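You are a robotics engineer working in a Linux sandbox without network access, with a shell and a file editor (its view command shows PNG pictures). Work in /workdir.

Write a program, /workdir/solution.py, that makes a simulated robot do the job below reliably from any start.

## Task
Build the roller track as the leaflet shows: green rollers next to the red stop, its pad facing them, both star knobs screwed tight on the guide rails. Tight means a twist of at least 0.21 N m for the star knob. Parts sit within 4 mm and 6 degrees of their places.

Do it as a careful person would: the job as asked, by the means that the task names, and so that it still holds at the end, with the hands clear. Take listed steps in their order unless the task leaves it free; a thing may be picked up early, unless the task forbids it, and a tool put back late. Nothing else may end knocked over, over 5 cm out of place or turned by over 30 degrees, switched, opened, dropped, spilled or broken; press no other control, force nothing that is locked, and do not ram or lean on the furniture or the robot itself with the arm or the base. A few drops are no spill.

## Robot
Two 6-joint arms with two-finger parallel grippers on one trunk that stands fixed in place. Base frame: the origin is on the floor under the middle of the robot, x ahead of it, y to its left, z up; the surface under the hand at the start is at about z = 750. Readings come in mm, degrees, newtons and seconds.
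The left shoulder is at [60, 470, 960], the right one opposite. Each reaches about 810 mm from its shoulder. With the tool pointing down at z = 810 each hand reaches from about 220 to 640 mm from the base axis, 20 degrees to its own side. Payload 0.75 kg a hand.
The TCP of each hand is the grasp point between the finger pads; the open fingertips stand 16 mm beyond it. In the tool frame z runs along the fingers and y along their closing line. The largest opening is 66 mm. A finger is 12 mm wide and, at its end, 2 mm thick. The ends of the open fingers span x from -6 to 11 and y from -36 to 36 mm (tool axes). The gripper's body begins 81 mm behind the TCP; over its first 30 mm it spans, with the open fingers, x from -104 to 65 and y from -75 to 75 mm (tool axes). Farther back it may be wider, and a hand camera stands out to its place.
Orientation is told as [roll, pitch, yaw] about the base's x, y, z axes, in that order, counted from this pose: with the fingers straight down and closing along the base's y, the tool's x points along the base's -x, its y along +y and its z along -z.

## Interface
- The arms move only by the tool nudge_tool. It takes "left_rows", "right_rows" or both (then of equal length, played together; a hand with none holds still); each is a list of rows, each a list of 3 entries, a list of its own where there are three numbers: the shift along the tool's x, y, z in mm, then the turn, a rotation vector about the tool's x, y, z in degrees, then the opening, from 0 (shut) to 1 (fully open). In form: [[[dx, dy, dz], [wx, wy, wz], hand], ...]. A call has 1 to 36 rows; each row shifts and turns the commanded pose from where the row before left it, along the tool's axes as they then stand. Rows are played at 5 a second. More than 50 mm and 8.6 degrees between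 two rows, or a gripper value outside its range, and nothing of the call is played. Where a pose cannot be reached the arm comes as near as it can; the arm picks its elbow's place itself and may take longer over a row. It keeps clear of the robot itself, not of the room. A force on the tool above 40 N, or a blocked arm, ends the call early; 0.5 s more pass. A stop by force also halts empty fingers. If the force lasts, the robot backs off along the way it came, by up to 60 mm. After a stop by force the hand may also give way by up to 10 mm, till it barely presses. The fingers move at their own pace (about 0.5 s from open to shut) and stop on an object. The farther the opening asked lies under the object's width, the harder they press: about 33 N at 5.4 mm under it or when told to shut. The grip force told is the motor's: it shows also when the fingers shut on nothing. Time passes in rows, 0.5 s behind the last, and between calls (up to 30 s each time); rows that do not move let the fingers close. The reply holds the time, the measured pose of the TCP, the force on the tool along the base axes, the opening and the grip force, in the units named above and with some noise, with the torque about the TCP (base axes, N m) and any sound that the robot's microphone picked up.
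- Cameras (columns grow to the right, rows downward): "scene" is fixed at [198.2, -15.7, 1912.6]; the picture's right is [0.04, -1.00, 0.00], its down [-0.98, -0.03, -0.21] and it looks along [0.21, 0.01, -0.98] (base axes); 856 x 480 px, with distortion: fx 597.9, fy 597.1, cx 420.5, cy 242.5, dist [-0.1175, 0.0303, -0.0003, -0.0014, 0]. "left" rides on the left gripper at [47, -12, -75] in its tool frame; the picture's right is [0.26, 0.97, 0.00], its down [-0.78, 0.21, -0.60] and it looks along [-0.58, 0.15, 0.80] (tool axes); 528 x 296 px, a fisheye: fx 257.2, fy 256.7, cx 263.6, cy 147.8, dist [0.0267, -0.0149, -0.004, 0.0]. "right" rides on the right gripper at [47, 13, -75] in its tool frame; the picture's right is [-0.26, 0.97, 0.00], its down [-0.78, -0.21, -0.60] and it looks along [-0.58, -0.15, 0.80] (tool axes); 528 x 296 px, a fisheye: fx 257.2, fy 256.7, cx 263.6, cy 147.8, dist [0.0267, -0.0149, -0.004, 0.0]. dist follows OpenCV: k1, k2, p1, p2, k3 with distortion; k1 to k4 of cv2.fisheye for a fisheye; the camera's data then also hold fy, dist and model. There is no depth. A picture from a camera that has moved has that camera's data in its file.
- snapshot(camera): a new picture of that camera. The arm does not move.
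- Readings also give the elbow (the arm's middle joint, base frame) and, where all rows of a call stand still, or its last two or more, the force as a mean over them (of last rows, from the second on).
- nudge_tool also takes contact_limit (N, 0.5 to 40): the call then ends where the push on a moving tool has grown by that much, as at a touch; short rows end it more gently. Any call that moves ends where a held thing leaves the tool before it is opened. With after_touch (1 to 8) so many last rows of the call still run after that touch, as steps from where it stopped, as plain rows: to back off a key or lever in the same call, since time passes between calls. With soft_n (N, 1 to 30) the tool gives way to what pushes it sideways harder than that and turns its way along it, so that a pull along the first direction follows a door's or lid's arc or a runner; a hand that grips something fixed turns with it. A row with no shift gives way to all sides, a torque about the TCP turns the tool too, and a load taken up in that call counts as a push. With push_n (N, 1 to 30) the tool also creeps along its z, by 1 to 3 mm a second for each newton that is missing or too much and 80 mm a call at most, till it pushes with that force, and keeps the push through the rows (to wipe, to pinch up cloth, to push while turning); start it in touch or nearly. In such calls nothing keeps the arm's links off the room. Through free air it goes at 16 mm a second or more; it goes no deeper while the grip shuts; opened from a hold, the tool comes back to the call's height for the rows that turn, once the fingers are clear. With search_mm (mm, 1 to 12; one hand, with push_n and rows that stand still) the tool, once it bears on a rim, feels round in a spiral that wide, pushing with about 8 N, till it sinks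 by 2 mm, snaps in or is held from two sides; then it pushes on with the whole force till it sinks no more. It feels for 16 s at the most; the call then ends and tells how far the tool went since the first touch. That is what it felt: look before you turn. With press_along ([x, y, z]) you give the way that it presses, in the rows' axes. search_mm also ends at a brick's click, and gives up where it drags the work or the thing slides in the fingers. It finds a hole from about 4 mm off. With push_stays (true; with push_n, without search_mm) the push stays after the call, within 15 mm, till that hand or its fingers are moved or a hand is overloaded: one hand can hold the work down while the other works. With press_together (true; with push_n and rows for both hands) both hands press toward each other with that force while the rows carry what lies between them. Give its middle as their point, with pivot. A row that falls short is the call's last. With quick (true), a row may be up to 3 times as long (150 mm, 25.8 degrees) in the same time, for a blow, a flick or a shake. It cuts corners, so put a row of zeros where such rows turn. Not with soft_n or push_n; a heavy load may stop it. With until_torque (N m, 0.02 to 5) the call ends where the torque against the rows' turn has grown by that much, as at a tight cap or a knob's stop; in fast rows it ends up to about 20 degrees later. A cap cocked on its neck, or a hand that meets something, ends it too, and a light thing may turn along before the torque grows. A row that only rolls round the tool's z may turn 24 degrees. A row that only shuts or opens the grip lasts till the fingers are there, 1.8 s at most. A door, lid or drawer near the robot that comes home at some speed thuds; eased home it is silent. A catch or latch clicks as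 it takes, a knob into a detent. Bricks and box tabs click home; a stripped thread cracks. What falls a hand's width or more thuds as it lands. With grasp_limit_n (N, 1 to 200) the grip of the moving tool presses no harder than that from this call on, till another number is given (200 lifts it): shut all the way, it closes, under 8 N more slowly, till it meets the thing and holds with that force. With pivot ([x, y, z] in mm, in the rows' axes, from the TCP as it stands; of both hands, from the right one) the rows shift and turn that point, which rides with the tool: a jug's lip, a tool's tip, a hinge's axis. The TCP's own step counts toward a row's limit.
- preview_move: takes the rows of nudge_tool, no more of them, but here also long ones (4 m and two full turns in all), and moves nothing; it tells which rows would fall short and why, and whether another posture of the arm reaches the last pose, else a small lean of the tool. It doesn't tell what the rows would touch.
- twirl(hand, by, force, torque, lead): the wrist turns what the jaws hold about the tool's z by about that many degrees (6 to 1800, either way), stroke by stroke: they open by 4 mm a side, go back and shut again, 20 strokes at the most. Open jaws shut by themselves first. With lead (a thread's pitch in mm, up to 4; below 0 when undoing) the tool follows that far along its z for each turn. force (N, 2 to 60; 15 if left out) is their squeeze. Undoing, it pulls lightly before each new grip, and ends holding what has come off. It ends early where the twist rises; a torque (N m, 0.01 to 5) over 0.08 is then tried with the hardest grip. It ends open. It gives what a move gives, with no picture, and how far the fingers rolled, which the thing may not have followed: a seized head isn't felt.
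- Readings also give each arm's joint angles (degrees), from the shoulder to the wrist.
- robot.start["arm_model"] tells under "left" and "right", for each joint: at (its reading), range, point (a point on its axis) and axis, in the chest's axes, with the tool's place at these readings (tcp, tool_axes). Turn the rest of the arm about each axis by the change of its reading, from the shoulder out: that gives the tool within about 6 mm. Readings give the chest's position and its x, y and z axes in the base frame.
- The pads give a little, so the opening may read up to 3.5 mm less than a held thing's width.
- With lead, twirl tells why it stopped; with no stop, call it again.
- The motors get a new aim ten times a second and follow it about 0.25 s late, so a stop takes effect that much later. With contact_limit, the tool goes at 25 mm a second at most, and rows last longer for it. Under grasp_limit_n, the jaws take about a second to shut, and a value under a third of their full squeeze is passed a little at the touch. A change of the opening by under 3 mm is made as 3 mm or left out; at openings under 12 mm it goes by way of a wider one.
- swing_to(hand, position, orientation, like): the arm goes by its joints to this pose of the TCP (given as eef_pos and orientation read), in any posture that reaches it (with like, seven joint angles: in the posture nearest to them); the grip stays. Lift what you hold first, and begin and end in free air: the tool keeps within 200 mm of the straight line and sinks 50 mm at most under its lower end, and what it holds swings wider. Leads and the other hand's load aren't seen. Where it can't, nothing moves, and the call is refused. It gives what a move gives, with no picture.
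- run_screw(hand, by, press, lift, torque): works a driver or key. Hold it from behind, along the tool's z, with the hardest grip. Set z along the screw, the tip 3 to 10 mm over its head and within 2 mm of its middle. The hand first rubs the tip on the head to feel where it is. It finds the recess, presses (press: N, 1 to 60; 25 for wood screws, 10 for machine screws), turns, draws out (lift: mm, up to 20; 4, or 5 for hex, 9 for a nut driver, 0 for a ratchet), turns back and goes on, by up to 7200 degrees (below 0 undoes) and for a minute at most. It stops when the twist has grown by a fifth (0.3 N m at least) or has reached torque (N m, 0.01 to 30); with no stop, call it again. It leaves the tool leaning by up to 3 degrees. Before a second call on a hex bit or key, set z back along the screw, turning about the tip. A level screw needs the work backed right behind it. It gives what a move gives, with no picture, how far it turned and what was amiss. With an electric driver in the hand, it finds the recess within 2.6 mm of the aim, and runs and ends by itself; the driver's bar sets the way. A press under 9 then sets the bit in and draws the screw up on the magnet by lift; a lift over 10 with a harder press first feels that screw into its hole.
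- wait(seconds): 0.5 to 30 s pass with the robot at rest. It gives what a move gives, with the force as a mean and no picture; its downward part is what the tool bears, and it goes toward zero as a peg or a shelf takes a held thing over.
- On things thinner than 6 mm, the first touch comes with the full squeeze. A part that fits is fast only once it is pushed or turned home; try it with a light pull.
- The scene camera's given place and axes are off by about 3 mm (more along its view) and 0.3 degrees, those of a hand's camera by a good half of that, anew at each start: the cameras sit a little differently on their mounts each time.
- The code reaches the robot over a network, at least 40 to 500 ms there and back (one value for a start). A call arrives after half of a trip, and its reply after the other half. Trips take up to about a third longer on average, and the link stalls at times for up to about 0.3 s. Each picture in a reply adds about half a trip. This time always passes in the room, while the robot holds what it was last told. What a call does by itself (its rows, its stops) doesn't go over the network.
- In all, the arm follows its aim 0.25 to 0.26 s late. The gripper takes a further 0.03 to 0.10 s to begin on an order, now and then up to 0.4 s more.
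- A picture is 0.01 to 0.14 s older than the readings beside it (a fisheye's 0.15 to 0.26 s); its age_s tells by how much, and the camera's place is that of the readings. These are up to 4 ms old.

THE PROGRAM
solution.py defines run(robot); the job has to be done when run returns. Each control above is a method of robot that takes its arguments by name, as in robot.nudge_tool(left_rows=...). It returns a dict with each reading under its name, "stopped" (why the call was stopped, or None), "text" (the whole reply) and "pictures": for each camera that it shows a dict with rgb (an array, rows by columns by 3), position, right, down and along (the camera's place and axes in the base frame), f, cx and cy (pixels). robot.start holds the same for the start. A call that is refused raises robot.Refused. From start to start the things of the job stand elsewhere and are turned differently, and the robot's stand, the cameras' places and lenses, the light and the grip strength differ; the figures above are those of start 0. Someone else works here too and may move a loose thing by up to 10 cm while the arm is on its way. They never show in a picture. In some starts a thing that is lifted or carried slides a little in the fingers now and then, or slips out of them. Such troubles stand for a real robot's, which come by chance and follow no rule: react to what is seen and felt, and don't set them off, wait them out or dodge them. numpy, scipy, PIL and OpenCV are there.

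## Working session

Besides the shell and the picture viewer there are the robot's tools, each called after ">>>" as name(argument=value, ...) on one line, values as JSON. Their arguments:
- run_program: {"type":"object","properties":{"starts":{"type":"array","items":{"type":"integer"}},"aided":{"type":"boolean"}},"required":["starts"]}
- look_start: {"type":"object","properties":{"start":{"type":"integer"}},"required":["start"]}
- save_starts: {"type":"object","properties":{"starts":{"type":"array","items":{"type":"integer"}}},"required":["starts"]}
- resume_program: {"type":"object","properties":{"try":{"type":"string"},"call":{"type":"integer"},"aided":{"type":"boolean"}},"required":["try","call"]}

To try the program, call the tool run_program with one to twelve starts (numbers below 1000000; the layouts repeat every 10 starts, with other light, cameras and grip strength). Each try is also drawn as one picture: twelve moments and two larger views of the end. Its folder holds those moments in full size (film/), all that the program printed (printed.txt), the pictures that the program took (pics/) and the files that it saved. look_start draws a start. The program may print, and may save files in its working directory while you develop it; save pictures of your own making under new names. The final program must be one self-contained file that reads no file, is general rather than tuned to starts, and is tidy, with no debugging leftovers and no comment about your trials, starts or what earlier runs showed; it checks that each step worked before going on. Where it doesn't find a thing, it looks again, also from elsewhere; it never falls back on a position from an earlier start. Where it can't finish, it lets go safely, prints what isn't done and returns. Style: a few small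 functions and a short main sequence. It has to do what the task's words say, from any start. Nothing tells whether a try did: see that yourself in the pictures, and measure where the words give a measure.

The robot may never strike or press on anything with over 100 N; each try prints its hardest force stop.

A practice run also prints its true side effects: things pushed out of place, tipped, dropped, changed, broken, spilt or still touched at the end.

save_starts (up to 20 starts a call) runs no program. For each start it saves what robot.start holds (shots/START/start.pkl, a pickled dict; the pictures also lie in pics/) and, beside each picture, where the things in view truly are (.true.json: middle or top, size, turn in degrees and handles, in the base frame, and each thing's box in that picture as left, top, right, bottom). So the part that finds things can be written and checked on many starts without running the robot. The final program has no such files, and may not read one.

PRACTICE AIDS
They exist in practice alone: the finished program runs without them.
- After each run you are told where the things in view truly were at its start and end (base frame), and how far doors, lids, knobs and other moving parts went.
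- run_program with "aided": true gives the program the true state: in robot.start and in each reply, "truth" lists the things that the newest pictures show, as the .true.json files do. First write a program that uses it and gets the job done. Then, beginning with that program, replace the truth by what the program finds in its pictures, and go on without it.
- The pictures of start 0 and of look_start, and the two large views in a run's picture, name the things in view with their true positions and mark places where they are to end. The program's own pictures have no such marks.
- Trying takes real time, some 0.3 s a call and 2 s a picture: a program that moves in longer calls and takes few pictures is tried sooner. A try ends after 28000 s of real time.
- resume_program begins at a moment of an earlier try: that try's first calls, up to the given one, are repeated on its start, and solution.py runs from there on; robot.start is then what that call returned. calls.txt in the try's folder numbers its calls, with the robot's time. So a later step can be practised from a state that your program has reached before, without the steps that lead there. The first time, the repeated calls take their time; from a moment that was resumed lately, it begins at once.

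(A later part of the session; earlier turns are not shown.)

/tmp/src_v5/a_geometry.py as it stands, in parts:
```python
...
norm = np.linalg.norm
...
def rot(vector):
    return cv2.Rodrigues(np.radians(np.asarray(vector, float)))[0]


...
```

```bash
cd /workdir; cat src/i_bench.py src/j_routes.py
```

```text
# ---------------------------------------------------------------- the bench

MID_TABLE = np.array([490, 0, BOARD_TOP])
FIXED = doubt(0, 0)
LEVEL = doubt((1, 1, 0), (0, 0, 0.2))
NUDGED = doubt((3, 3, 0.3), (0.1, 0.1, 1))
SHIFTED = doubt((15, 15, 0), (0, 0, 4))
ASKEW = doubt((4, 4, 2), (3, 3, 5))
LOOSE = doubt((12, 12, 5), (4, 4, 12))
SLIPPED = doubt((4, 0.3, 4), (1, 6, 1))
SLIPS = [pose((x, 0, z), rot(tilt * Y)) for x, z in ((0, 0), (0, 7), (12, 0), (-12, 0)) for tilt in (-24, -12, 0, 12, 24)]
GONE, SEEN, GOOD, CLEAR, SURE = 0.22, 0.45, 0.6, 0.72, 0.85  # levels of support


class Lost(Snag):
    """A thing is not where it was."""


def sits(part, seat, slack=1):
    off = difference(part.T, seat)
    turn = angle(part.T[:3, 2], seat[:3, 2]) if part.kind == "knob" else norm(off[3:])
    return norm(off[:3]) < 3.5 * slack and turn < 5 * slack


def refit_load(view, load):
    """A held part as a view from the tool shows it; it counts as having slipped far only on clear evidence."""
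    seen = best_fit([view], load.kind, [load.T], SLIPPED, 16)
    if seen.support < CLEAR:
        slipped = best_fit([view], load.kind, SLIPS @ load.T, SLIPPED, 16)
        note("  slip?", difference(slipped.T, load.T), slipped.support, seen.support)
        seen = slipped if slipped.support > max(seen.support + 0.15, GOOD) else seen
    note("  load", difference(seen.T, load.T), seen.support, seen.samples)
    seen.T = seen.T if seen.support > SEEN else load.T
    return seen


class Bench:
    """The robot and what it knows of the things before it."""

    def __init__(self, robot):
        self.robot = robot
        self.arms = self.left, self.right = Arm(robot, "left"), Arm(robot, "right")
        self.left.other, self.right.other = self.right, self.left
        picture = robot.start["pictures"]["scene"]
        self.scene = View(picture, camera_pose(picture))
        self.board, self.frame, self.home = Thing("board", pose(MID_TABLE)), None, pose(MID_TABLE)
        self.parts, self.leads, self.fitted, self.strokes = [], [], {}, Counter()
        self.chance, self.setbacks = np.random.default_rng(0), 0

    def things(self, without=()):
        """All that is on the table."""
        things = dict.fromkeys([self.board, *(self.frame.pieces() if self.frame else ()), *self.parts])
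        return [thing for thing in things if thing not in (*self.held(), *without)]

    def held(self):
        return [arm.part for arm in self.arms if arm.part]

    def loose(self):
        return self.things([self.board, *self.frame.pieces()])

    def fast(self, part):
        """Whether a part is kept in its seat by a rail or a knob."""
        kinds = {other.kind for other in self.fitted}
        return part in self.fitted and ("knob" in kinds or "rail" in kinds - {part.kind})

    def room(self, *without):
        return Room(self.things(without) + [Thing("fittings", self.board.T), Thing("leaflet", self.home), Thing("trunk", np.eye(4))])

    def missing(self, kind):
        return COUNTS[kind] - sum(part.kind == kind for part in self.parts)

    def eased(self, support):
        """A level of support, lowered a little after setbacks."""
        return support * (1 - 0.065 * min(self.setbacks, 4))

    def park(self, arm):
        """Folds an arm where it hides least of the table from the scene camera."""
        table = box(range(240, 730, 60), range(-600, 601, 60), [TABLE + 20])

        def hidden(q):
            hides = [t.shape.hides(apply(inv(t.T), self.scene.eye), apply(inv(t.T), table), 10) for t in arm.outline(q)]
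            return np.any(hides, axis=0).sum() + abs(q[0]) / 50

        postures = [FOLDED_WITH_LOAD] if arm.part else [np.r_[turn * arm.side, FOLDED[1:]] for turn in range(-45, 76, 15)]
        if abs(arm.q - postures[0])[1:].max() > 8:
            arm.travel(arm.tool_at(min(postures, key=hidden), arm.errors))

    def overview(self):
        """A picture from the scene camera, with the arms out of the way."""
        for arm in self.arms:
            self.park(arm)
        self.scene = View(self.robot.snapshot(camera="scene")["pictures"]["scene"], self.scene.T, unsure=doubt(1, 0.05))
        for thing in self.left.outline(self.left.q) + self.right.outline(self.right.q):
            self.scene.cover(thing.shape, thing.T)
        return self.scene

    def hand_view(self, arm):
        """A picture from a hand's camera; it also shows how the hand now holds its load."""
        view = View(self.robot.snapshot(camera=arm.hand)["pictures"][arm.hand], arm.T, arm.mount, q=arm.q)
        for thing in arm.fingers(arm.T) + arm.other.outline(arm.other.q):
            view.cover(thing.shape, thing.T)
        if arm.load:
            view.T = np.eye(4)
            arm.load = refit_load(view, arm.load)
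            view.cover(arm.load.shape, arm.load.T)
        view.T, view.doubt = arm.T, doubt(1, 0.3)
        return view

    def mind_pad(self, view, stop):
        """Makes sure which way up the stop is; while it lies on its pad, that cannot be seen."""
        over = turned(180 * Y)
        kept, other = (best_fit([view], "stop", [T], ASKEW, 14, self.things([stop])) for T in (stop.T, stop.T @ over))
        if other.support > max(kept.support + 0.12, CLEAR):
            for thing in [stop] + [arm.load for arm in self.arms if arm.part is stop]:
                thing.T = thing.T @ over
            raise Snag("the end stop is the other way up")

    def glance(self, arm, thing, unsure, reach=10):
        """Tells whether a new picture from a hand shows a thing, and if so takes over the poses that it shows."""
        view = self.hand_view(arm)
        if thing.kind == "stop":
            self.mind_pad(view, thing)
        things = {t: t.T for t in (self.board, self.frame, thing)}
        self.board.doubt, self.frame.doubt, thing.doubt = NUDGED, NUDGED, unsure
        known = arm.errors, arm.doubt
        before = arm.T
        arm.learn(view, list(things), reach, self.things())
        note("  look", thing.kind, difference(thing.T, things[thing]), thing.support, thing.samples, "arm", difference(arm.T, before)[:3])
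        shot(self, arm, view, thing)
        enough = self.eased(SEEN)
        if thing.support < enough:
            arm.errors, arm.doubt = known
        for t in things:
            t.T = t.T if min(t.support, thing.support) >= enough else things[t]
        return thing.support >= enough

    def look(self, arm, thing, unsure, reach=10):
        """A glance that has to show the thing; a knob has to show clearly, since its ways of lying look much alike."""
        seen = self.glance(arm, thing, unsure, reach) and (thing.kind != "knob" or thing.support > self.eased(CLEAR))
        if not seen and thing not in self.held():
            raise Lost(thing)

    def vantage(self, arm, T):
        """The pose near T from which a hand's camera sees most of the frame, past its fingers and its load."""
        view = View(self.robot.start["pictures"][arm.hand], np.eye(4), arm.mount)
        for thing in arm.fingers() + [arm.load]:
            view.cover(thing.shape, thing.T)

        def worth(T):
            view.T = T
            slopes = Matches(view, self.frame, self.things(), 0).pull(1)[1][:, :2]
            return np.linalg.eigvalsh(slopes.T @ slopes)[0] / (3 + min(strain(arm.joints(T)), 9))

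        return max((arm.lifted(moved(T, 45 * spin[:3, 0])) for spin in spins(45)), key=worth)

    def views_from_afar(self, arm, targets):
        """Views of these points, from postures that differ as much as may be."""
        turns = [rot(yaw * Z) @ rot(pitch * Y) @ rot(roll * X) @ DOWN
                 for yaw in range(0, 360, 30) for pitch in (-15, 5, 25) for roll in (-15, 15)]
        room, postures, views = self.room(), [arm.q], []
        for target in [] if arm.part else targets:
            self.park(arm.other)
            tools = np.array([arm.lifted(pose(target - R @ [-50, 0, 210], R)) for R in turns])
            novelty = np.min([np.minimum(abs(arm.joints(tools) - q), 60).sum(1) for q in postures], axis=0)
            efforts = room.effort(arm, tools) - novelty / 80
            if np.isfinite(efforts.min()):
                arm.travel(tools[efforts.argmin()])
                postures.append(arm.q)
                views.append(self.hand_view(arm))
        return views

    def sweep(self, arm):
        """Views of an arm's half of the table."""
        spots = np.array([(0, 130), (-90, 400), (-90, 100), (90, 460), (60, 180), (-20, 330)]) * [1, arm.side]
        spots = spots + self.chance.uniform(-30, 30, spots.shape)
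        return self.views_from_afar(arm, apply(self.board.T, np.pad(spots, ((0, 0), (0, 1)))))

    def find_large(self, kind, views, witnesses):
        """The board or the frame, as the views suggest it and the witnesses (views) bear it out."""
        allowed = norm(MAP_POINTS - MID_TABLE[:2], axis=2) < 280
        poses = distinct(sightings(views, kind, np.eye(4), np.full(MAP_SIZE, BOARD_TOP), allowed), 3)
        if not poses:
            raise Snag(f"the {kind} is not to be found")
        rough = best_fit(witnesses, kind, [T if T[0, 0] > 0 else T @ turned(180 * Z) for T in poses], SHIFTED, 10)
        poses = [rough.T @ spin @ pose(shift) for spin in spins(180 if kind == "frame" else 360)
                 for shift in box((-12, 0, 12), (-8, 0, 8), [0])]
        return best_fit(witnesses, kind, poses, SHIFTED, 4)

    def find(self, kind, views, on_frame=False):
        """Adds the missing parts of a kind that the views show, beside the frame or on it."""
        room = Room([self.board, self.frame, *self.fitted])
        ground = room.far if on_frame else room.heights
        allowed = (abs(MAP_POINTS - self.board.T[:2, 3] - (40, 0)) < (245, 640)).all(2) & ((room.about > BOARD_TOP + 4) == on_frame)
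        allowed &= self.room().heights < SAFE_HEIGHT
        rests = [pose(height * Z, rot(tilt)) for tilt, height, _ in RESTS[kind][:2 if kind == "stop" else 1]]
        hits = [hit for T in rests for hit in sightings(views, kind, T, ground, allowed)]
        leads, found = [part.T for part in self.leads[-4:] if part.kind == kind] + distinct(hits, 40), []
        for T in [T for T in leads if self.vacant(kind, T)][:14]:
            if sum(part.support > CLEAR for part in found) < self.missing(kind):
                part = self.identify(kind, T, views, ground)
                note("  cand", kind, part.T[:3, 3].round(), part.support, part.samples)
                found = sorted(found + [part], key=lambda part: -part.support)
                found = [part for k, part in enumerate(found) if self.vacant(kind, part.T, found[:k])]
        enough = GOOD if on_frame else self.eased(GOOD)
        self.parts += [part for part in found if part.support > enough and part.samples > 25][:self.missing(kind)]
        if self.missing(kind) and not on_frame:
            self.leads += [part for part in found if part not in self.parts][:1]

    def identify(self, kind, T, views, ground):
        """The way of lying that the views bear out best, for a part that was sighted at about this pose."""
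        levels = set(ground[cells(T[:3, 3] + box((-14, 0, 14), (-14, 0, 14), [0]))].round())
        feet = [pose([*T[:2, 3], level], rot(heading(T[:, 0]) * Z)) for level in levels]
        poses = [foot @ spin @ pose(height * Z, rot(tilt)) for foot in feet for tilt, height, period in RESTS[kind]
                 for spin in spins(30 if kind == "knob" else 180, period)]
        shown = [len(Matches(view, Thing(kind, T), self.things(), 0).points) for view in views]
        views = [views[k] for k in np.argsort(shown)[-5:]]
        upright = best_fit(views, kind, poses + [T], doubt((12, 12, 0.3), (1, 1, 12)), 14, self.things())
        part = best_fit(views, kind, [moved(upright.T, z * Z) for z in (0, 6, -6)], LOOSE, 8, self.things())
        if kind == "rail":
            part.T = best_fit(views, "stud hole", part.T @ spins(180), FIXED, 3, [part, *self.things()]).T
        return part

    def vacant(self, kind, T, others=()):
        """Whether a part at this pose would be clear of all that is known."""
        corners = SHAPES[kind].solids[0][1]
        core = apply(T, box(*np.outer(corners.max(0), np.linspace(-0.6, 0.6, 5))))
        return all(thing.shape.distance(apply(inv(thing.T), core)).min() > 0 for thing in [*self.things([self.board]), *others])

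    def calibrate(self, sweeps):
        """Teaches the arms their errors from their views, those with most of the frame first."""
        for arm, views in zip(self.arms, sweeps):
            arm.errors, arm.doubt = 0 * arm.errors, ARM_DOUBT.copy()
            for view in sorted(views, key=lambda view: -len(Matches(view, self.frame, [], 0).points)):
                arm.forget_spot()
                arm.learn(view, self.things())
                note("  cal", arm.hand, self.board.support, self.frame.support, self.frame.samples)

    def review(self, spot):
        """Looks again at all that is near a spot, and searches for what is not where it was."""
        arm = min(self.arms, key=lambda arm: (bool(arm.part), norm(arm.shoulder - spot)))
        spot = np.clip(spot, (260, -560, BOARD_TOP), (680, 560, BOARD_TOP))
        views = self.views_from_afar(arm, spot + [(-50, -50, 0), (-50, 50, 0), (30, 0, 0)])
        self.settle_in(views, [arm] * len(views))
        for part in self.things([self.board, self.frame]):
            if norm(part.T[:3, 3] - spot) < 200 and not self.fast(part):
                self.confirm(part, views)
        self.search(views)

    def settle_in(self, views, arms):
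        """Adds a scene view to new hand views, makes sure of board and frame, and fits the views to them."""
        views.append(self.overview())
        shift = np.eye(4)
        for thing in (self.board, self.frame):
            others = self.things([thing])
            seen = best_fit(views, thing.kind, [shift @ thing.T], SHIFTED, 12, others, thing.riders)
            if seen.support < GOOD:
                found = self.find_large(thing.kind, views, views).T
                poses = [seen.T] + [T for T in found @ spins(180) if T[:3, 0] @ thing.T[:3, 0] > 0]
                poses += [moved(shift @ thing.T, 25 * spin[:3, 0]) for spin in spins(60)]
                seen = best_fit(views, thing.kind, poses, SHIFTED, 20, others, thing.riders)
            note("  again", thing.kind, difference(seen.T, thing.T), seen.support)
            if seen.support < SEEN:
                raise Lost(thing)
            shift, thing.T = seen.T @ inv(thing.T), seen.T
        for arm, view in zip(arms, views):
            self.board.doubt, self.frame.doubt = NUDGED, LEVEL
            arm.learn(view, [self.board, self.frame], blockers=self.things())

    def confirm(self, part, views):
        """Notes if a part has left its seat, and forgets a loose one that the views do not show where it was."""
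        seen = best_fit(views, part.kind, [part.T], ASKEW, 8, self.things([part]))
        note("  confirm", part.kind, difference(seen.T, part.T), seen.support, seen.samples)
        if seen.samples > 60:
            if seen.support < GONE or seen.support > GOOD and not sits(seen, part.T, 2):
                self.fitted.pop(part, None)
            if seen.support > GOOD:
                part.T = seen.T
            elif part not in self.fitted:
                self.forget(part)

    def forget(self, part):
        self.parts.remove(part)
        self.fitted.pop(part, None)
        self.leads.append(part)

    def search(self, views):
        """Finds the missing parts: in these views, and else in new ones of the whole table."""
        for arms in ([], self.arms):
            sweeps = [(arm, view) for arm in arms if any(map(self.missing, COUNTS)) for view in self.sweep(arm)]
            if sweeps:
                more = [view for _, view in sweeps]
                self.settle_in(more, [arm for arm, _ in sweeps])
                views = views + more
            wood = apply(self.board.T, box(range(-170, 171, 16), range(-440, 441, 16), [0]))
            wood = wood[self.room().far[cells(wood)] < BOARD_TOP + 4]
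            for view in views:
                view.balance(wood)
            for on_frame, kind in itertools.product((False, True), COUNTS):
                if self.missing(kind):
                    self.find(kind, views, on_frame)

    def survey(self):
        """Finds board, frame and parts, and teaches the arms their errors on the way."""
        scene, self.frame, self.parts = self.overview(), None, []
        with contextlib.suppress(Snag):
            self.board = self.find_large("board", [scene], [scene])
        self.home = self.board.T
        sweeps = [self.sweep(arm) for arm in self.arms]
        views = sum(sweeps, [scene])
        if self.board.support < SEEN:
            self.board = self.find_large("board", views, views)
        self.frame = self.find_large("frame", views, views if self.setbacks % 2 else [scene])
        self.board.doubt, self.frame.doubt = NUDGED, FIXED
        self.calibrate(sweeps)
        self.frame = best_fit(views, "frame", [self.frame.T @ spin for spin in spins(180)], FIXED, 3, riders=self.fitted)
        self.board = best_fit(views, "board", [self.board.T], FIXED, 3, [self.frame])
        note("survey", self.board.support, self.frame.support)
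        if min(self.board.support, self.frame.support - 0.07) < self.eased(GOOD):
            raise Snag("board and frame are not to be made out")
        self.home = self.board.T
        scene.doubt = doubt(4, 0.3)
        fit([scene], self.things(), 6)
        self.search(views)


# ---------------------------------------------------------------- grasps and routes

PLAY = 10.0  # how much wider than a part the fingers open
REGRIP = 6.0  # the effort of changing the grip
# Where parts can be held: closing axis, width, the point between the pads, and how far the tips reach past that point.
ROLLER_HOLDS = [(Y, 30, (x, 0, 0), 9) for x in (0, -30, 30)] + [(Y, 30, (0, 0, 0), 6)]
HOLDS = {
    "steel": ROLLER_HOLDS, "green": ROLLER_HOLDS,
    "knob": [(axis, width, (0, 0, z), bite) for axis, head in ((Y, 30), (X, 33))
             for width, z, bite in ((head, 6, 7), (head, 0.5, 5), (17.2, -8, 6))],
    "rail": [(Y, 30, (x, 0, 2), 6) for x in (-30, -15)] + [(Z, 20, (x, 0, 0), 4) for x in (-35, 35)],
    "stop": [(Y, 20, (x, 4, 16), 8) for x in (-35, -15, 0, 15, 35)] + [(Y, 12, (x, 0, -16), 8) for x in (-35, 0, 35)]
            + [(Z, 60, (x, y, 0), 5) for x in (-40, 0, 40) for y in (-2, 2)],
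}
ROLLER_TURNS = [spin @ turned(a * X) for spin in spins(180) for a in range(-40, 41, 10)]
SAME = {"steel": ROLLER_TURNS, "green": ROLLER_TURNS, "knob": spins(60), "rail": spins(360), "stop": spins(360)}
MEETINGS = [pose((x, 0, 990)) @ yaw @ turned(pitch * Y) @ turned(roll * X)
            for x in (400,) for yaw in spins(30) for pitch in range(-75, 76, 30) for roll in range(0, 360, 30)]

Grasp = namedtuple("Grasp", "tool width effort")
Leg = namedtuple("Leg", "arm grasp start end")


@functools.cache
def grasps(kind):
    """The ways to hold a part, as poses of the tool on the part."""
    found = []
    for (axis, width, point, bite), side, tilt in itertools.product(HOLDS[kind], (1, -1), range(0, 360, 15)):
        across = rot(tilt * axis) @ np.roll(axis, 1)
        R = np.column_stack([across, side * axis, np.cross(across, side * axis)])
        tool = pose(point, R) @ pose((bite - 16) * Z)
        lever = norm(np.cross(point, axis)) * (4 if kind in ROLLERS else 1)
        askance = abs(apply(tool, (47, 0, -75))[0]) * (kind != "knob")
        fingers, body = (SHAPES[kind].distance(apply(tool, p)).min() for p in (finger_points(width), BODY_POINTS))
        if fingers > -0.5 and body > 8 and (kind not in ROLLERS or R[2, 2] < -0.4):
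            found.append(Grasp(tool, width, (lever / 30) ** 2 + 4 / bite + askance / 50 + 3 * R[0, 2] ** 2 * (kind != "knob")))
    return found


def hand_balls(grasp):
    """Middles and radii of balls that cover an open hand."""
    finger = np.array([(2, 2, 10, 10), (2, 6, -6, 13), (0, 12, -25, 19), (-12, 17, -52, 22), (14, 17, -52, 22)])
    balls = [(finger + (0, grasp.width / 2 + PLAY / 2, 0, 0)) * (1, side, 1, 1) for side in (1, -1)]
    balls += [(0, y, -97, 34) for y in (-52, 0, 52)] + [(x, 0, -104, 38) for x in (-78, -40)] + [(48, 0, -88, 32)]
    balls = np.vstack(balls + [(0, 0, z, 52) for z in (-140, -200)])
    return apply(grasp.tool, balls[:, :3]), balls[:, 3]


def clashes(these, those):
    """The effort of having two hands in these and those grasps at once; infinite where they would touch."""
    middles, radii = (np.concatenate(x) for x in zip(*map(hand_balls, those)))
    gaps = np.array([(cdist(middles, m) - r - radii[:, None]).reshape(len(those), -1).min(1) for m, r in map(hand_balls, these)])
    return np.where(gaps > 0, 3 * np.exp(-abs(gaps) / 10), np.inf)


def free_spots(bench, part, room, rests):
    """Poses in which a part can be set down on the board, clear of all else, in its first so many ways of lying."""
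    spots = []
    for tilt, height, period in RESTS[part.kind][:rests]:
        middles = apply(bench.board.T, box(range(-150, 151, 15), range(-420, 421, 15), [height]))
        for spin in spins(30, period):
            R = (spin @ turned(tilt))[:3, :3]
            outline = cells(middles[:, None] + part.shape.points[::20] @ R.T)
            free = middles[((abs(room.heights[outline] - BOARD_TOP) < 3) & (room.far[outline] < BOARD_TOP + 3)).all(1)]
            spots += [pose(middle, R) for middle in bench.chance.permutation(free)[:80 // rests]]
    return spots


class Routes:
    """The easiest ways to get a part into each grasp of each arm, by setting it down or handing it over if need be."""

    def __init__(self, bench, part, regrips):
        if part.kind in ROLLERS:
            part.T = part.T @ turned(heading(part.T[2, 2:0:-1] * (1, -1)) * X)
        self.bench, self.part, self.room = bench, part, bench.room(part)
        self.grasps = grasps(part.kind) + [arm.grasp for arm in bench.arms if arm.part is part]
        self.nodes = list(itertools.product(bench.arms, self.grasps))
        count = len(self.nodes)
        graph = np.full((count + 1, count + 1), np.inf)
        self.places, self.via = [part.T], np.zeros(graph.shape, int)
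        held = [arm.part is part and arm.grasp is grasp for arm, grasp in self.nodes]
        graph[-1, :-1] = np.where(held, 1, np.inf) if any(held) else self.efforts([part.T]).min(1)
        if regrips:
            meeting = np.full((count, count), np.inf)
            meeting[:count // 2, count // 2:] = meeting[count // 2:, :count // 2] = clashes(self.grasps, self.grasps)
            self.connect(graph, free_spots(bench, part, self.room, 3 if part.kind == "knob" else 1), np.zeros((count, count)))
            self.connect(graph, MEETINGS[::len(SAME[part.kind]) | 1], meeting)
        graph[:, :-1] += [grasp.effort + bench.chance.uniform(0, max(bench.setbacks - 1, 0) * 3) for _, grasp in self.nodes]
        self.costs, self.before = dijkstra(graph, indices=count, return_predecessors=True)

    def efforts(self, places):
        """How hard it is to hold the part: by place, by the turn that leaves it the same, and by node."""
        if len(places) > 16:
            return np.concatenate([self.efforts(places[k:k + 16]) for k in range(0, len(places), 16)])
        tools, widths, _ = map(np.array, zip(*self.grasps))
        tools = (np.reshape(places, (-1, 1, 4, 4)) @ SAME[self.part.kind])[:, :, None] @ tools
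        return np.concatenate([self.room.effort(arm, tools, np.minimum(widths + PLAY, WIDE_OPEN)) for arm in self.bench.arms], axis=2)

    def connect(self, graph, places, extra):
        for T, efforts in zip(places, self.efforts(places).min(1)):
            able = np.flatnonzero(np.isfinite(efforts))
            pairs = np.ix_(able, able)
            costs = efforts[able, None] + efforts[able] + extra[pairs] + REGRIP
            self.via[pairs] = np.where(costs < graph[pairs], len(self.places), self.via[pairs])
            graph[pairs] = np.minimum(costs, graph[pairs])
            self.places.append(T)

    def best(self, goals, from_above=False):
        """The effort and the legs of the easiest route to any of the goals."""
        leans = np.array([angle(grasp.tool[:3, 2], -Z) for _, grasp in self.nodes])
        totals = self.costs[:-1] + 2 * self.efforts(goals) + from_above * (leans / 22) ** 4
        if not np.isfinite(totals).any():
            return np.inf, []
        goal, turn, node = np.unravel_index(totals.argmin(), totals.shape)
        turns = SAME[self.part.kind]
        legs, end = [], goals[goal] @ turns[turn]
        while True:
            before = self.before[node]
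            place = self.places[self.via[before, node]]
            easiest = self.efforts([place])[0].argmin(0)
            legs.insert(0, Leg(*self.nodes[node], place @ turns[easiest[node]], end))
            if before == len(self.nodes):
                return totals.min(), legs
            node, end = before, place @ turns[easiest[before]]
```

```bash
cd /workdir; cat src/k_handling.py; cat dev/S.py dev/nt dev/sh.py dev/go
```

```text
# ---------------------------------------------------------------- handling

# How far above its seat a part first meets the frame.
ENTRY = {"steel": 21.5, "green": 21.5, "stop": 19, "rail": 31.5, "knob": 6}
PIN_HEIGHT, THREAD = 16.0, 6.5
TIGHT = 0.36  # N m as read: well over the 0.21 asked, since the reading is rough


def approach(bench, arm, thing, grasp, unsure):
    """Brings the open fingers round a thing, looking at it on the way."""
    arm.grip = WIDE_OPEN
    arm.travel(arm.lifted(thing.T @ grasp.tool @ pose((35, 0, -90))))
    bench.look(arm, thing, unsure, 18)
    arm.grip = min(grasp.width + PLAY, WIDE_OPEN)
    arm.line(thing.T @ grasp.tool @ pose(-38 * Z), 20)
    bench.look(arm, thing, unsure)
    arm.settle(thing.T @ grasp.tool @ pose(-24 * Z), within=1.2)
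    arm.settle(thing.T @ grasp.tool, within=1.2, tries=2)
    note("  at grasp", difference(arm.T, thing.T @ grasp.tool))


def close(arm, thing, width):
    arm.set_grip(0)
    note("  closed", arm.opening, width)
    if not -5 < arm.opening - width < 4:
        raise Lost(thing)


def let_go(arm, play=PLAY):
    """Opens the fingers a little and draws them back."""
    if arm.part:
        arm.part.T = arm.T @ arm.load.T
    arm.part = arm.load = None
    arm.relax()
    arm.set_grip(max(arm.grip, arm.opening + play))
    arm.line(arm.T @ pose(-45 * Z), 15)


def take(bench, part, leg):
    """Takes a part from where it lies, or from the other hand."""
    arm, part.T = leg.arm, leg.start
    if not arm.other.part:
        bench.park(arm.other)
    approach(bench, arm, part, leg.grasp, ASKEW)
    close(arm, part, leg.grasp.width)
    off = difference(inv(arm.T) @ part.T, inv(leg.grasp.tool))
    arm.part, arm.grasp = part, leg.grasp
    arm.load = Thing(part.kind, moved(inv(leg.grasp.tool), off[:3] * (1, 0, 1), off[3:] * Y))
    if arm.other.part:
        let_go(arm.other)
        arm.other.line(arm.other.T @ pose(-70 * Z), 30)
        bench.park(arm.other)
    else:
        arm.line(moved(arm.T, 25 * Z))


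def offer(arm, T):
    """Holds a part out at a pose, for the other hand."""
    tool = T @ inv(arm.load.T)
    arm.travel(arm.lifted(tool @ pose(-60 * Z)))
    arm.line(tool, 20)


def holding(arm, T, height=0):
    """The tool's pose when the held part is that high above a pose."""
    return moved(T, height * Z) @ inv(arm.load.T)


def height_above(arm, T):
    return (arm.T @ arm.load.T - T)[2, 3]


def mind_load(bench, arm, T):
    """Makes sure that the held part has not turned in the fingers too far to be put at a pose."""
    turn = abs(difference(arm.load.T, inv(arm.grasp.tool))[4])
    if turn > 6 and not np.isfinite(bench.room().effort(arm, holding(arm, T, 5)[None], arm.opening)[0]):
        raise Snag("the part has turned in the fingers")


def hover(bench, arm, seat, place):
    """Brings the held part to a place over its seat, looking at part and frame on the way."""
    arm.travel(bench.vantage(arm, holding(arm, bench.frame.T @ place, 30)))
    bench.look(arm, bench.frame, NUDGED)
    if arm.load.support < GONE:
        raise Snag("the part does not lie in the fingers as it should")
    mind_load(bench, arm, bench.frame.T @ seat)
    arm.line(arm.lifted(holding(arm, bench.frame.T @ place, 6)), 20)
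    arm.line(holding(arm, bench.frame.T @ place, 6), 20)
    bench.glance(arm, bench.frame, LEVEL, 4)
    mind_load(bench, arm, bench.frame.T @ seat)
    arm.settle(holding(arm, bench.frame.T @ place), within=0.6, tries=5)
    note("  hover", difference(arm.T, holding(arm, bench.frame.T @ place)))


def slot_in(bench, arm, seat):
    """Lowers a roller or the stop one end first, and rests that end against its wall before the other follows."""
    entry = ENTRY[arm.part.kind]
    stages = [(-5, entry + 11, 6), (-5, entry - 1, 6), (4, entry - 1, 6), (4, entry - 7, 0), (1, 10, 0), (0, 0, 0)]
    ways = np.array([[pose((0, side * y, WALL_TOP), rot(-side * tilt * X)) @ moved(seat, (z - WALL_TOP) * Z)
                      for y, z, tilt in stages] for side in (1, -1)])
    way = ways[bench.room().effort(arm, bench.frame.T @ ways[:, 2] @ inv(arm.load.T), arm.opening).argmin()]
    hover(bench, arm, seat, way[0])
    arm.follow(arm.joints(bench.frame.T @ way[1:] @ inv(arm.load.T)), 3, force=-3 * Z)
    note("  down", difference(arm.T, holding(arm, bench.frame.T @ seat)))
    return height_above(arm, bench.frame.T @ seat) < 8


def tap_down(arm, goal, level, play):
    """Lowers the held part past a level where a pin must enter it, tapping about in x, y and yaw until it does."""
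    for tap in range(14):
        x, y, yaw = np.sqrt(tap) * rot(137.5 * tap * Z)[(0, 1, 1), 0] * play
        aim = moved(goal, (x, y, 0), yaw * Z)
        if tap:
            arm.line(holding(arm, aim, level + 4), 4)
        arm.line(holding(arm, aim, level - 5), 2, force=-2 * Z)
        note("  tap", difference(arm.T @ arm.load.T, goal))
        if height_above(arm, goal) < level - 2.7:
            return True
    return False


def thread_on(bench, arm, seat):
    """Lowers a knob over its stud, or a rail over the stud and then over the pins."""
    entry = ENTRY[arm.part.kind]
    hover(bench, arm, seat, moved(seat, (entry + 4) * Z))
    if not tap_down(arm, bench.frame.T @ seat, entry, (0.8, 0.8, 0)):
        return False
    if arm.part.kind == "rail":
        bench.glance(arm, bench.frame, NUDGED)
        if not tap_down(arm, bench.frame.T @ seat, PIN_HEIGHT, (0.2, 0.2, 0.6)):
            return False
    arm.line(holding(arm, bench.frame.T @ seat), 3, force=-4 * Z)
    note("  down", difference(arm.T, holding(arm, bench.frame.T @ seat)))
    return height_above(arm, bench.frame.T @ seat) < 3.5


def set_down(bench, arm, T):
    arm.travel(arm.lifted(holding(arm, T, 40)))
    bench.glance(arm, bench.board, NUDGED)
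    mind_load(bench, arm, T)
    arm.settle(holding(arm, T, 8), within=2)
    arm.line(holding(arm, T), 3, force=-Z)


def put(bench, arm, base, seat):
    """Puts the held part down, and makes sure that it sits where it should."""
    part = arm.part
    method = thread_on if part.kind in ("rail", "knob") else slot_in
    if base is bench.board:
        set_down(bench, arm, base.T @ seat)
    elif not any(method(bench, arm, seat) for _ in range(4)):
        raise Snag("the part does not go home")
    let_go(arm)
    arm.grip = WIDE_OPEN
    arm.line(arm.lifted(arm.T @ pose((25, 0, -20))), 20)
    part.T = base.T @ seat
    seen = bench.glance(arm, part, ASKEW)
    note("  placed", difference(part.T, base.T @ seat))
    if base is bench.frame and sits(part, base.T @ seat):
        bench.fitted[part] = seat
    if base is bench.board and part.support < (SURE if part.kind == "knob" else CLEAR):
        raise Lost(part)
    if not seen:
        raise Snag("the part is not plainly in its place")


def carry(bench, part, legs, base):
    """Follows a route as far as the next place where the part is put down."""
    seat = inv(base.T) @ legs[-1].end
    for leg in legs:
        note("leg", leg.arm.hand, part.kind, leg.grasp.width, leg.start[:3, 3].round(), leg.end[:3, 3].round())
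        if leg.arm.part is not part:
            take(bench, part, leg)
        mark(bench)
        if leg is legs[-1]:
            return put(bench, leg.arm, base, seat)
        if leg.end[2, 3] < SAFE_HEIGHT:
            return put(bench, leg.arm, bench.board, inv(bench.board.T) @ leg.end)
        offer(leg.arm, leg.end)


def wind(arm):
    """Gives the knob in the fingers one stroke, going on in small steps if it resists; tells whether it is tight."""
    with contextlib.suppress(Snag):
        arm.roll(300, 12, until_torque=0.15)
        return False
    for step in (7, 3, 3, 3, 3, 3, 3, 3, 3):
        arm.roll(step)
        note("  twist", arm.q[5], arm.twist)
        if arm.twist > TIGHT:
            return True
    return False


def tighten(bench, knob, seat):
    """Screws a knob from the top of its stud down onto the rail; one that resists too early is turned back and tried again."""
    holds = moved(seat, 8.5 * Z) @ spins(30) @ pose(R=DOWN)
    facing = holds[:, 1, 0] * np.sign(seat[1, 3])
    efforts = np.array([bench.room(knob).effort(arm, bench.frame.T @ holds) - facing for arm in bench.arms])
    side, hold = np.unravel_index(efforts.argmin(), efforts.shape)
    arm = bench.arms[side]
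    bench.park(arm.other)
    approach(bench, arm, bench.frame, Grasp(holds[hold], 40, 0), NUDGED)
    arm.relax()
    for _ in range(12):
        arm.roll(-165 - arm.q[5])
        close(arm, knob, 31)
        note("  stroke", difference(arm.T, bench.frame.T @ holds[hold])[:3])
        if not wind(arm):
            bench.strokes[knob] += 1
            arm.set_grip(50)
        elif bench.strokes[knob] > 3:
            bench.fitted[knob] = seat
            return let_go(arm, 2 * PLAY)
    raise Lost(knob) if bench.strokes[knob] > 3 else Snag("a knob jams high on its stud")


# ---------------------------------------------------------------- sliding the board

WALL = 35.8


def screwing(bench, frame):
    """How hard it is to screw the knobs onto a frame that stands at this pose."""
    tools = frame @ [[pose((STUD_X, y, 100), DOWN) @ spin for spin in spins(90)] for y in (RAIL_Y, -RAIL_Y)]
    knobs = [part for part in bench.loose() if part.kind == "knob"]
    return np.min([strain(arm.joints(tools)).min(1) + REGRIP * all(knob.T[1, 3] * arm.side < 0 for knob in knobs)
                   for arm in bench.arms], axis=0).sum()


def on_board(bench, part):
    """Whether a part lies on the board, well in from its edge."""
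    return (abs(apply(inv(bench.board.T), part.T[:3, 3])[:2]) < (165, 435)).all()


def in_the_way(bench, station):
    """The parts that the board would run into on its way to a station, or that might fall off it."""
    corners = box((-184, 184), (-454, 454), (-20, 100))
    swept = Shape([("wood", np.vstack([apply(T, corners) for T in (bench.board.T, station)]))], step=999)
    return [part for part in bench.loose()
            if not on_board(bench, part) and swept.distance(apply(part.T, part.shape.points)).min() < 0]


def frame_holds(bench, station):
    """The effort of sliding the board to a station, and the grasps of the two hands on the frame's near wall."""
    near = -np.sign(bench.frame.T[0, 1])
    holds = [Grasp(pose((x, near * RAIL_Y, 44), rot(tilt * Y) @ DOWN) @ spin @ pose((-2.5, 0, -10)), WALL, 2 - abs(x) / 60)
             for x in (-124, -72, 84, 133) for tilt in (-30, -15, 0, 15, 30) for spin in spins(180)]
    room = bench.room(*[part for part in bench.fitted if part.kind in ROLLERS])
    tools = bench.frame.T @ [hold.tool for hold in holds]
    left, right = (room.effort(arm, tools, WALL + PLAY) + strain(arm.joints(station @ inv(bench.board.T) @ tools))
                   + [hold.effort for hold in holds] for arm in bench.arms)
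    efforts = left[:, None] + right + clashes(holds, holds)
    return efforts.min(), [holds[k] for k in np.unravel_index(efforts.argmin(), efforts.shape)]


def handy_station(bench):
    """Where to slide the board so that both studs can be reached from straight above."""
    def effort(station):
        return (screwing(bench, station @ inv(bench.board.T) @ bench.frame.T) + frame_holds(bench, station)[0] / 4
                + 4 * len(in_the_way(bench, station)) + norm(station - bench.home) / 100)

    x = max(bench.home[0, 3] - 105, 382)
    return min((pose((x, y, BOARD_TOP), bench.home[:3, :3]) for y in range(-200, 201, 20)), key=effort)


def slide_board(bench, station):
    """Takes the frame's near wall in both hands, and slides frame and board over the table."""
    effort, holds = frame_holds(bench, station)
    if not np.isfinite(effort) or norm(station - bench.board.T) < 10:
        raise Snag("the work cannot be brought into reach")
    note("slide", bench.board.T[:2, 3], station[:2, 3], [h.tool[0, 3] for h in holds])
    cargo = {part: inv(bench.board.T) @ part.T for part in bench.loose() if on_board(bench, part)}
    under = inv(bench.frame.T) @ bench.board.T
    bench.park(bench.right)
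    for arm, hold in zip(bench.arms, holds):
        approach(bench, arm, bench.frame, hold, NUDGED)
        close(arm, bench.frame, WALL)
    drag(bench, station @ inv(under))
    bench.board.T = bench.frame.T @ under
    for arm in bench.arms:
        let_go(arm)
    for arm in bench.arms:
        arm.line(arm.lifted(arm.T), 20)
        bench.glance(arm, bench.frame, NUDGED, 14)
        bench.park(arm)
    for part, T in cargo.items():
        part.T = bench.board.T @ T


def drag(bench, goal):
    """Moves the frame, held in both hands, to a pose, and takes the strain off the arms there."""
    grips, wound = [inv(bench.frame.T) @ arm.T for arm in bench.arms], np.zeros((2, 6))
    for _ in range(3):
        shares = np.linspace(0, 1, int(duration(bench.frame.T, goal, 8, 2)) + 4)[1:]
        path = np.array([moved(between(bench.frame.T, goal, share), Z) for share in shares])
        bench.left.play(*[arm.rows(arm.joints(path @ grip)) + arm.still(2) for arm, grip in zip(bench.arms, grips)])
        for arm, total in zip(bench.arms, wound):
            total += arm.aim - arm.q - arm.lead
            arm.aim = arm.q + arm.lead
        (a, b), (c, d) = [arm.T[:3, 3] for arm in bench.arms], [grip[:3, 3] for grip in grips]
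        R = rot((heading(a - b) - heading(c - d)) * Z)
        bench.frame.T = pose([*((a + b - R @ (c + d)) / 2)[:2], bench.frame.T[2, 3]], R)
        note("  slid", difference(bench.frame.T, goal), a, b)
        if norm(difference(bench.frame.T, goal)) < 5:
            break
    for arm, total in zip(bench.arms, wound):
        arm.aim = arm.aim + total
    bench.left.play(*[arm.rows([arm.q] * 2) for arm in bench.arms])


# loads the source parts into this namespace
import glob,sys,pickle,json,time
for _f in sorted(glob.glob('/workdir/src/[a-z]_*.py')): exec(compile(open(_f).read(),_f,'exec'))
from util import *
np.set_printoptions(suppress=True,linewidth=200,precision=2)
def rd(r,h): return pose(r[h+'_eef_pos'], Rotation.from_euler('xyz', r[h+'_orientation'], degrees=True).as_matrix() @ DOWN)
def start(s): return pickle.load(open(f'/workdir/shots/{s}/start.pkl','rb'))
def draw(view,things,s=2.0,gamma=0.8,blockers=()):
    im=cv2.resize(view.lens['rgb'],None,fx=s,fy=s,interpolation=cv2.INTER_CUBIC); im=(255*(im/255.)**gamma).astype(np.uint8)
    cs,_=cv2.findContours(cv2.resize(view.free,None,fx=s,fy=s),cv2.RETR_LIST,cv2.CHAIN_APPROX_NONE); cv2.drawContours(im,cs,-1,(0,160,160),1)
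    for t in things:
        m=Matches(view,t,list(things)+list(blockers),2); w=m.pull(0.8)[3]
        for p,k in zip(m.pixels,w):
            cv2.circle(im,tuple((((p+.5)*s-.5)*8).astype(int)),8,(0,255,0) if k>0.4 else (255,0,0),-1,cv2.LINE_AA,3)
    return im
class Fake:
    def __init__(s,st): s.start=st
def truth(s):
    d={}
    for f in sorted(glob.glob(f'/workdir/shots/{s%10}/pics/*.true.json'))+sorted(glob.glob(f'/workdir/shots/{s%10+10}/pics/*.true.json')):
        j=json.load(open(f)); j=j if isinstance(j,list) else j.get('things',j)
        for t in j: d.setdefault((t['name'],round(t['centre'][0]/8),round(t['centre'][1]/8)),t)
    return list(d.values())
def log(d): return pickle.load(open(glob.glob(f'/workdir/runs/{d}')[0]+'/log.pkl','rb'))
NOTES=[]
def note(*a): NOTES.append(' '.join(f'{x:.2f}' if isinstance(x,(float,np.floating)) else str(x) for x in a))
KIND={'steel roller':'steel','green brake roller':'green','red end stop':'stop','yellow guide rail':'rail','star knob':'knob','blue track frame':'frame','roller track board':'board'}
def compare(b,T):
    o=[]
    for p in b.parts:
        t=min((t for t in T if KIND.get(t['name'])==p.kind),key=lambda t:norm(t['centre']-p.T[:3,3])); e=norm(t['centre']-p.T[:3,3])
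        o.append(f"{p.kind[:3]} {e:.0f}/{p.support:.2f}"+(f"/t{angle(p.T[:3,2],Z):.0f}:{t['tilt']}" if p.kind in('stop','knob') else '')+(f"/h{heading(p.T[:,0]):.0f}" if p.kind=='rail' else '')+('!!' if e>20 else ''))
    return ' '.join(o)+' MISSING '*any(b.missing(k) for k in COUNTS)+' '.join(k for k in COUNTS if b.missing(k))
def true_bench(s):
    b=_tb(s); b.home=b.board.T; b.frame.riders=b.fitted; return b
def _tb(s):
    b=Bench(Fake(start(s))); T=log(f'008_start{20+s%10}')[0][2]['truth']
    for t in T:
        k=KIND.get(t['name']); R=rot(t['yaw']*Z)
        if k=='board': b.board=Thing(k,pose(t['centre']))
        elif k=='frame': b.frame=Thing(k,pose(t['centre']-41*Z,R))
        elif k in('steel','green'): b.parts.append(Thing(k,pose(t['centre'],R@rot(90*Z))))
        elif k=='stop': P=pose(t['centre'],{2:rot(-52*Z)@rot(90*X),4:rot(8*Z)@rot(-90*X)}.get(s%10,R@rot(90*Z))); b.parts.append(Thing(k,P@pose(-4*Y)))
        elif k: b.parts.append(Thing(k,pose(t['centre'],R@rot(t['tilt']*X))))
    return b
def show(legs): return ' > '.join(f"{l.arm.hand[0]}[w{l.grasp.width:.0f} x{l.grasp.tool[0,3]:.0f} t{angle((l.start@l.grasp.tool)[:3,2],-Z):.0f}/{angle((l.end@l.grasp.tool)[:3,2],-Z):.0f}]@{l.end[0,3]:.0f},{l.end[1,3]:.0f}"+'^'*int(l.end[2,3]>900) for l in legs)
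def shot(*a): pass
def mark(*a): pass
def shots(d):
    L=log(d); out={}
    for i,h,T,M,free,things,load,op,kind in pickle.load(open(glob.glob(f'/workdir/runs/{d}')[0]+'/shots.pkl','rb')):
        v=View(L[i][2]['pictures'][h],T,M); v.free=np.unpackbits(free).reshape(v.free.shape); v.things=[Thing(*t) for t in things]; v.load=load and Thing(load[0],T@load[1]); v.opening=op; v.kind=kind; v.truth=L[i][2].get('truth'); out[i]=v
    return out
def bare(v):
    u=View(v.lens,v.T,v.mount)
    for k,s in(('finger+',1),('finger-',-1)): u.cover(SHAPES[k],v.T@pose(s*v.opening/2*Y))
    return u
def loaderr(d):
    for i,v in shots(d).items():
        if v.load and v.truth:
            F=next(t for t in v.things if t.kind=='frame'); tf=[t for t in v.truth if KIND.get(t['name'])=='frame']; tp=[t for t in v.truth if KIND.get(t['name'])==v.load.kind]
            if not tf or not tp: continue
            tp=min(tp,key=lambda t:norm(t['centre']-v.load.T[:3,3])); c=apply(v.load.T,4*Y*(v.load.kind=='stop'))
            print(i,v.load.kind,'believed-true',(c-F.T[:3,3]-41*Z)-(np.subtract(tp['centre'],tf[0]['centre'])),'true',tp['centre'],tp.get('yaw'),tp.get('tilt'))
def trace(d,a,b,name='knob',zmin=800):
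    L=log(d) if isinstance(d,str) else d
    for i in range(a,b+1):
        n,k,r=L[i]
        if 'clock' not in r: print(i,n,k); continue
        h='left' if 'left_rows' in k else 'right'; rows=k[h+'_rows']; P=np.array(r[h+'_eef_pos'])
        ts=[t for t in r.get('truth',[]) if name in t['name'] and t['centre'][2]>zmin]; t=min(ts,key=lambda t:norm(t['centre']-P)) if ts else None; f=[(*map(int,t['centre'][:2]),int(t['yaw'])) for t in r.get('truth',[]) if 'frame' in t['name']]
        print(i,h[0],len(rows),P,'F',np.round(r[h+'_force']).astype(int),'j6',r[h+'_joint angles'][6],'Tz',r[h+'_ft_torque'][2],'op',r[h+'_opening'],int(r[h+'_grip_force']),t and (*map(int,t['centre']),int(t['yaw']),t.get('tilt')),*f,*[l[:110] for l in r['text'].split('\n') if not l.startswith(('left_','right_','chest','clock','left joints','right joints'))])
def errs(d):
    "believed-true of held part relative to frame, in frame axes, at the last look before each placing"
    S=shots(d); ks=sorted(S); out=[]
    for i,j in zip(ks,ks[1:]):
        v=S[i]
        if v.load and v.truth and v.kind=='frame' and (not S[j].load or j-i>3):
            F=next(t for t in v.things if t.kind=='frame'); tf=[t for t in v.truth if KIND.get(t['name'])=='frame']; tp=[t for t in v.truth if KIND.get(t['name'])==v.load.kind]
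            if not tf or not tp: continue
            tp=min(tp,key=lambda t:norm(t['centre']-v.load.T[:3,3])); c=apply(v.load.T,4*Y*(v.load.kind=='stop'))
            e=apply(inv(F.T),c)-41*Z-rot(-tf[0]['yaw']*Z)@np.subtract(tp['centre'],tf[0]['centre']); e2=F.T[:3,:3].T@((c-F.T[:3,3]-41*Z)-np.subtract(tp['centre'],tf[0]['centre']))
            if norm(e2)<25: out.append((i,v.load.kind,e2,angle(v.T[:3,2],-Z)))
    return out
def marks(d): return pickle.load(open(glob.glob(f'/workdir/runs/{d}')[0]+'/marks.pkl','rb'))
def given(d,i,L=None,M=None):
    "the part that a hand holds at call i"
    L=L or log(d); M=M or marks(d); m=M[max(k for k in M if k<=i)]; r=[r for n,k,r in L[:i+1] if 'left_eef_pos' in r][-1]
    for h,s,a in zip(('left','right'),(1,-1),m['arms']):
        if a['held']:
            sh=np.array([60,470*s,960.]); base,tool=error_poses(a['errors']); return Thing(m['parts'][a['held'][0]][0],base@forward(sh,inverse(sh,rd(r,h))+a['errors'][:6])@tool@a['held'][2])
def crops(V,p,s=4,others=()):
    ims=[]
    for v in V:
        if len(Matches(v,p,[],0).points)>5:
            im=draw(v,[p],s,blockers=others); c=np.clip((v.project(p.T[:3,3])*s).astype(int),0,im.shape[1::-1]); im=np.pad(im,((200,200),(250,250),(0,0))); ims.append(im[c[1]:c[1]+400,c[0]:c[0]+500].copy())
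    sheet(ims[:6],3)
#!/bin/bash
# nt run from to
awk -v a=$2 -v b=$3 '$1>=a && $1<=b' /workdir/runs/$1/notes.txt | sed 's/-0\. /0 /g; s/\. / /g; s/  */ /g' | cut -c1-${4:-150}
from S import *
# sh.py run:call ...
C={}; V=[]
for a in sys.argv[1:]:
    d,i=a.split(':'); d=d.replace('_','_start'); C.setdefault(d,None); C[d]=C[d] or shots(d); V.append(C[d][int(i)])
s=1.0 if len(V)>4 else 1.45
sheet([draw(bare(v),v.things+([v.load] if v.load else []),s) for v in V],3 if len(V)>4 else min(2,len(V)),labels=sys.argv[1:])
#!/bin/bash
# go UPTO [run call | -] [extra files]
cd /workdir/dev; up=$1; if [ -n "$2" ] && [ "$2" != - ]; then fr="('$(basename $(ls -d ../runs/$2*))',$3)"; shift 3; else fr=None; shift; shift; fi
echo "UPTO=$up; FROM=$fr" > /tmp/cfg.py; ./mk /tmp/cfg.py e6.py "$@"
```

```bash
cd /workdir/dev; grep -n "stop\|slide\|SNAG" ../runs/019_start71/notes.txt | cut -c1-160 | head -30; ./py <<'E'
L=log('019_start71')
prev=None
for i,(n,k,r) in enumerate(L):
    st=[t for t in r.get('truth',[]) if 'stop' in t['name']]; fr=[t for t in r.get('truth',[]) if 'frame' in t['name']]
    if st and fr:
        s,f=st[0],fr[0]; rel=rot(-f['yaw']*Z)@np.subtract(s['centre'],f['centre'])
        cur=(tuple(rel.round()),s.get('tilt'))
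        if prev is None or norm(rel-prev[0])>1.5 or cur[1]!=prev[1]: print(i,n,rel.round(),s['yaw']-f['yaw'],s.get('tilt'), f['centre']); prev=(rel,cur[1])
E
```

```text
6:30 SNAG steel
28:42 leg right stop 20 [ 625. -473. 779.] [ 410. -384. 791.]
29:44   look stop [ 0.6 0.1 0.4 -0.1 -0.2 -0. ] 0.85 218 arm [ 0.1 0.1 -0.1]
30:46   look stop [-1.5 -0.7 1.2 -1.6 0.7 -0.2] 0.87 190 arm [ 0.1 -0. -0.3]
37:62   look stop [-1.1 0.7 0.6 -0.5 0.6 0.3] 0.83 206 arm [ 0. -0.1 0. ]
39:62 SNAG stop
46:72   cand stop [ 408. -383. 792.] 0.88 629
61:90 SNAG steel
96:152 SNAG steel
193:312 choose stop inf 0
194:312 choose stop 16.97 2
195:312 leg right stop 20 [ 408. -383. 792.] [395. 64. 791.]
196:315   look stop [ 0.4 -0.7 0.3 -0.4 1. -0.1] 0.98 182 arm [-0. 0.1 -0. ]
197:317   look stop [-0.1 1.6 3.6 0.9 0.1 -0.1] 0.88 299 arm [ 0. -0. -0.5]
204:336   look stop [ 0.2 0.1 0.7 0.6 0.6 -0.1] 0.99 207 arm [ 0.1 -0. -0.6]
207:336 choose stop 3.34 1
208:336 leg left stop 20 [395. 65. 792.] [545. 167. 824.]
209:339   look stop [-0.7 -0.1 0.1 -0.5 1.4 0.1] 0.96 249 arm [-0. 0. -0.3]
210:341   look stop [ 0.3 1.2 -1.6 0.1 -2. 0.1] 0.95 301 arm [ 0. -0.1 0.5]
230:375   look stop [-0.9 -0.7 2.2 -1.1 -3.8 -0.9] 0.49 278 arm [ 0. 0.1 -0.2]
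233:375 slide [545.4 -10.3] [ 438.8 -120. ] [np.float64(89.00300501674788), np.float64(-121.5)]
346:573 STOPPED nudge_tool stopped in row 10 (right hand): the torque grew by the amount asked; the commanded pose is now the measured one
388:645 STOPPED nudge_tool stopped in row 11 (right hand): the torque grew by the amount asked; the commanded pose is now the measured one
392:649 slide [ 442.4 -120.1] [531.8 -9.9] [np.float64(89.00300501674788), np.float64(-121.5)]
0 start [-459. -181.  -23.] -176.0 0 [521.0, 4.0, 803.0]
52 nudge_tool [-459. -177.   -4.] -176.0 1 [521.0, 4.0, 803.0]
53 nudge_tool [-412.   48.  101.] -51.0 1 [521.0, 4.0, 803.0]
55 nudge_tool [-409.   53.   -5.] -50.0 3 [521.0, 4.0, 803.0]
56 nudge_tool [-411.   51.   -7.] -51.0 3 [521.0, 4.0, 803.0]
57 nudge_tool [-410.   50.  -11.] -51.0 1 [521.0, 4.0, 803.0]
59 nudge_tool [-411.   50.  -11.] -51.0 0 [521.0, 4.0, 803.0]
324 nudge_tool [-410.   51.  -11.] -51.0 1 [522.0, 3.0, 803.0]
325 nudge_tool [-411.   51.   14.] -50.0 1 [522.0, 3.0, 803.0]
326 nudge_tool [ 25. 136.  93.] -81.0 3 [522.0, 3.0, 803.0]
328 nudge_tool [ 35. 133.  -4.] -81.0 1 [522.0, 3.0, 803.0]
329 nudge_tool [ 31. 137.  -7.] -81.0 0 [522.0, 3.0, 803.0]
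330 nudge_tool [ 31. 136.  -4.] -81.0 1 [522.0, 3.0, 803.0]
331 nudge_tool [ 31. 136. -10.] -81.0 1 [522.0, 3.0, 803.0]
333 nudge_tool [ 31. 136. -11.] -81.0 0 [522.0, 3.0, 803.0]
347 nudge_tool [ 33. 136.  11.] -81.0 0 [522.0, 3.0, 803.0]
348 nudge_tool [ 95.  22. 119.] 51.0 30 [522.0, 3.0, 803.0]
349 nudge_tool [108.  -7. 113.] 0.0 6 [522.0, 3.0, 803.0]
351 nudge_tool [155.  -3. 106.] 0.0 5 [522.0, 3.0, 803.0]
352 nudge_tool [154.  -5.  63.] -1.0 6 [522.0, 3.0, 803.0]
354 nudge_tool [151.  -3.  53.] -1.0 6 [522.0, 3.0, 803.0]
355 nudge_tool [152.  -2.  51.] 0.0 6 [522.0, 3.0, 803.0]
356 nudge_tool [154.  -5.  54.] 0.0 6 [522.0, 3.0, 803.0]
357 nudge_tool [152.  -1.  51.] -1.0 6 [522.0, 3.0, 803.0]
358 nudge_tool [155.  -4.  52.] 0.0 6 [522.0, 3.0, 803.0]
359 nudge_tool [150.  -3.  37.] 0.0 0 [522.0, 3.0, 803.0]
360 nudge_tool [107. -11. 115.] 0.0 6 [522.0, 3.0, 803.0]
362 nudge_tool [156.  -4. 109.] 0.0 5 [522.0, 3.0, 803.0]
363 nudge_tool [154.  -6.  62.] 0.0 6 [522.0, 3.0, 803.0]
365 nudge_tool [152.  -3.  54.] 0.0 6 [522.0, 3.0, 803.0]
366 nudge_tool [152.  -2.  51.] 0.0 6 [522.0, 3.0, 803.0]
367 nudge_tool [152.  -4.  53.] 0.0 6 [522.0, 3.0, 803.0]
368 nudge_tool [152.  -3.  52.] 0.0 6 [522.0, 3.0, 803.0]
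369 nudge_tool [154.  -4.  54.] 0.0 6 [522.0, 3.0, 803.0]
370 nudge_tool [152.  -5.  21.] 0.0 17 [522.0, 3.0, 803.0]
372 nudge_tool [151.  -6.  18.] 1.0 20 [522.0, 3.0, 803.0]
648 nudge_tool [151.  -5.  18.] 1.0 20 [419.0, -104.0, 803.0]
670 nudge_tool [151.  -6.  18.] 1.0 20 [501.0, 2.0, 803.0]
671 nudge_tool [151.  -7.  18.] 0.0 20 [505.0, 6.0, 803.0]
```

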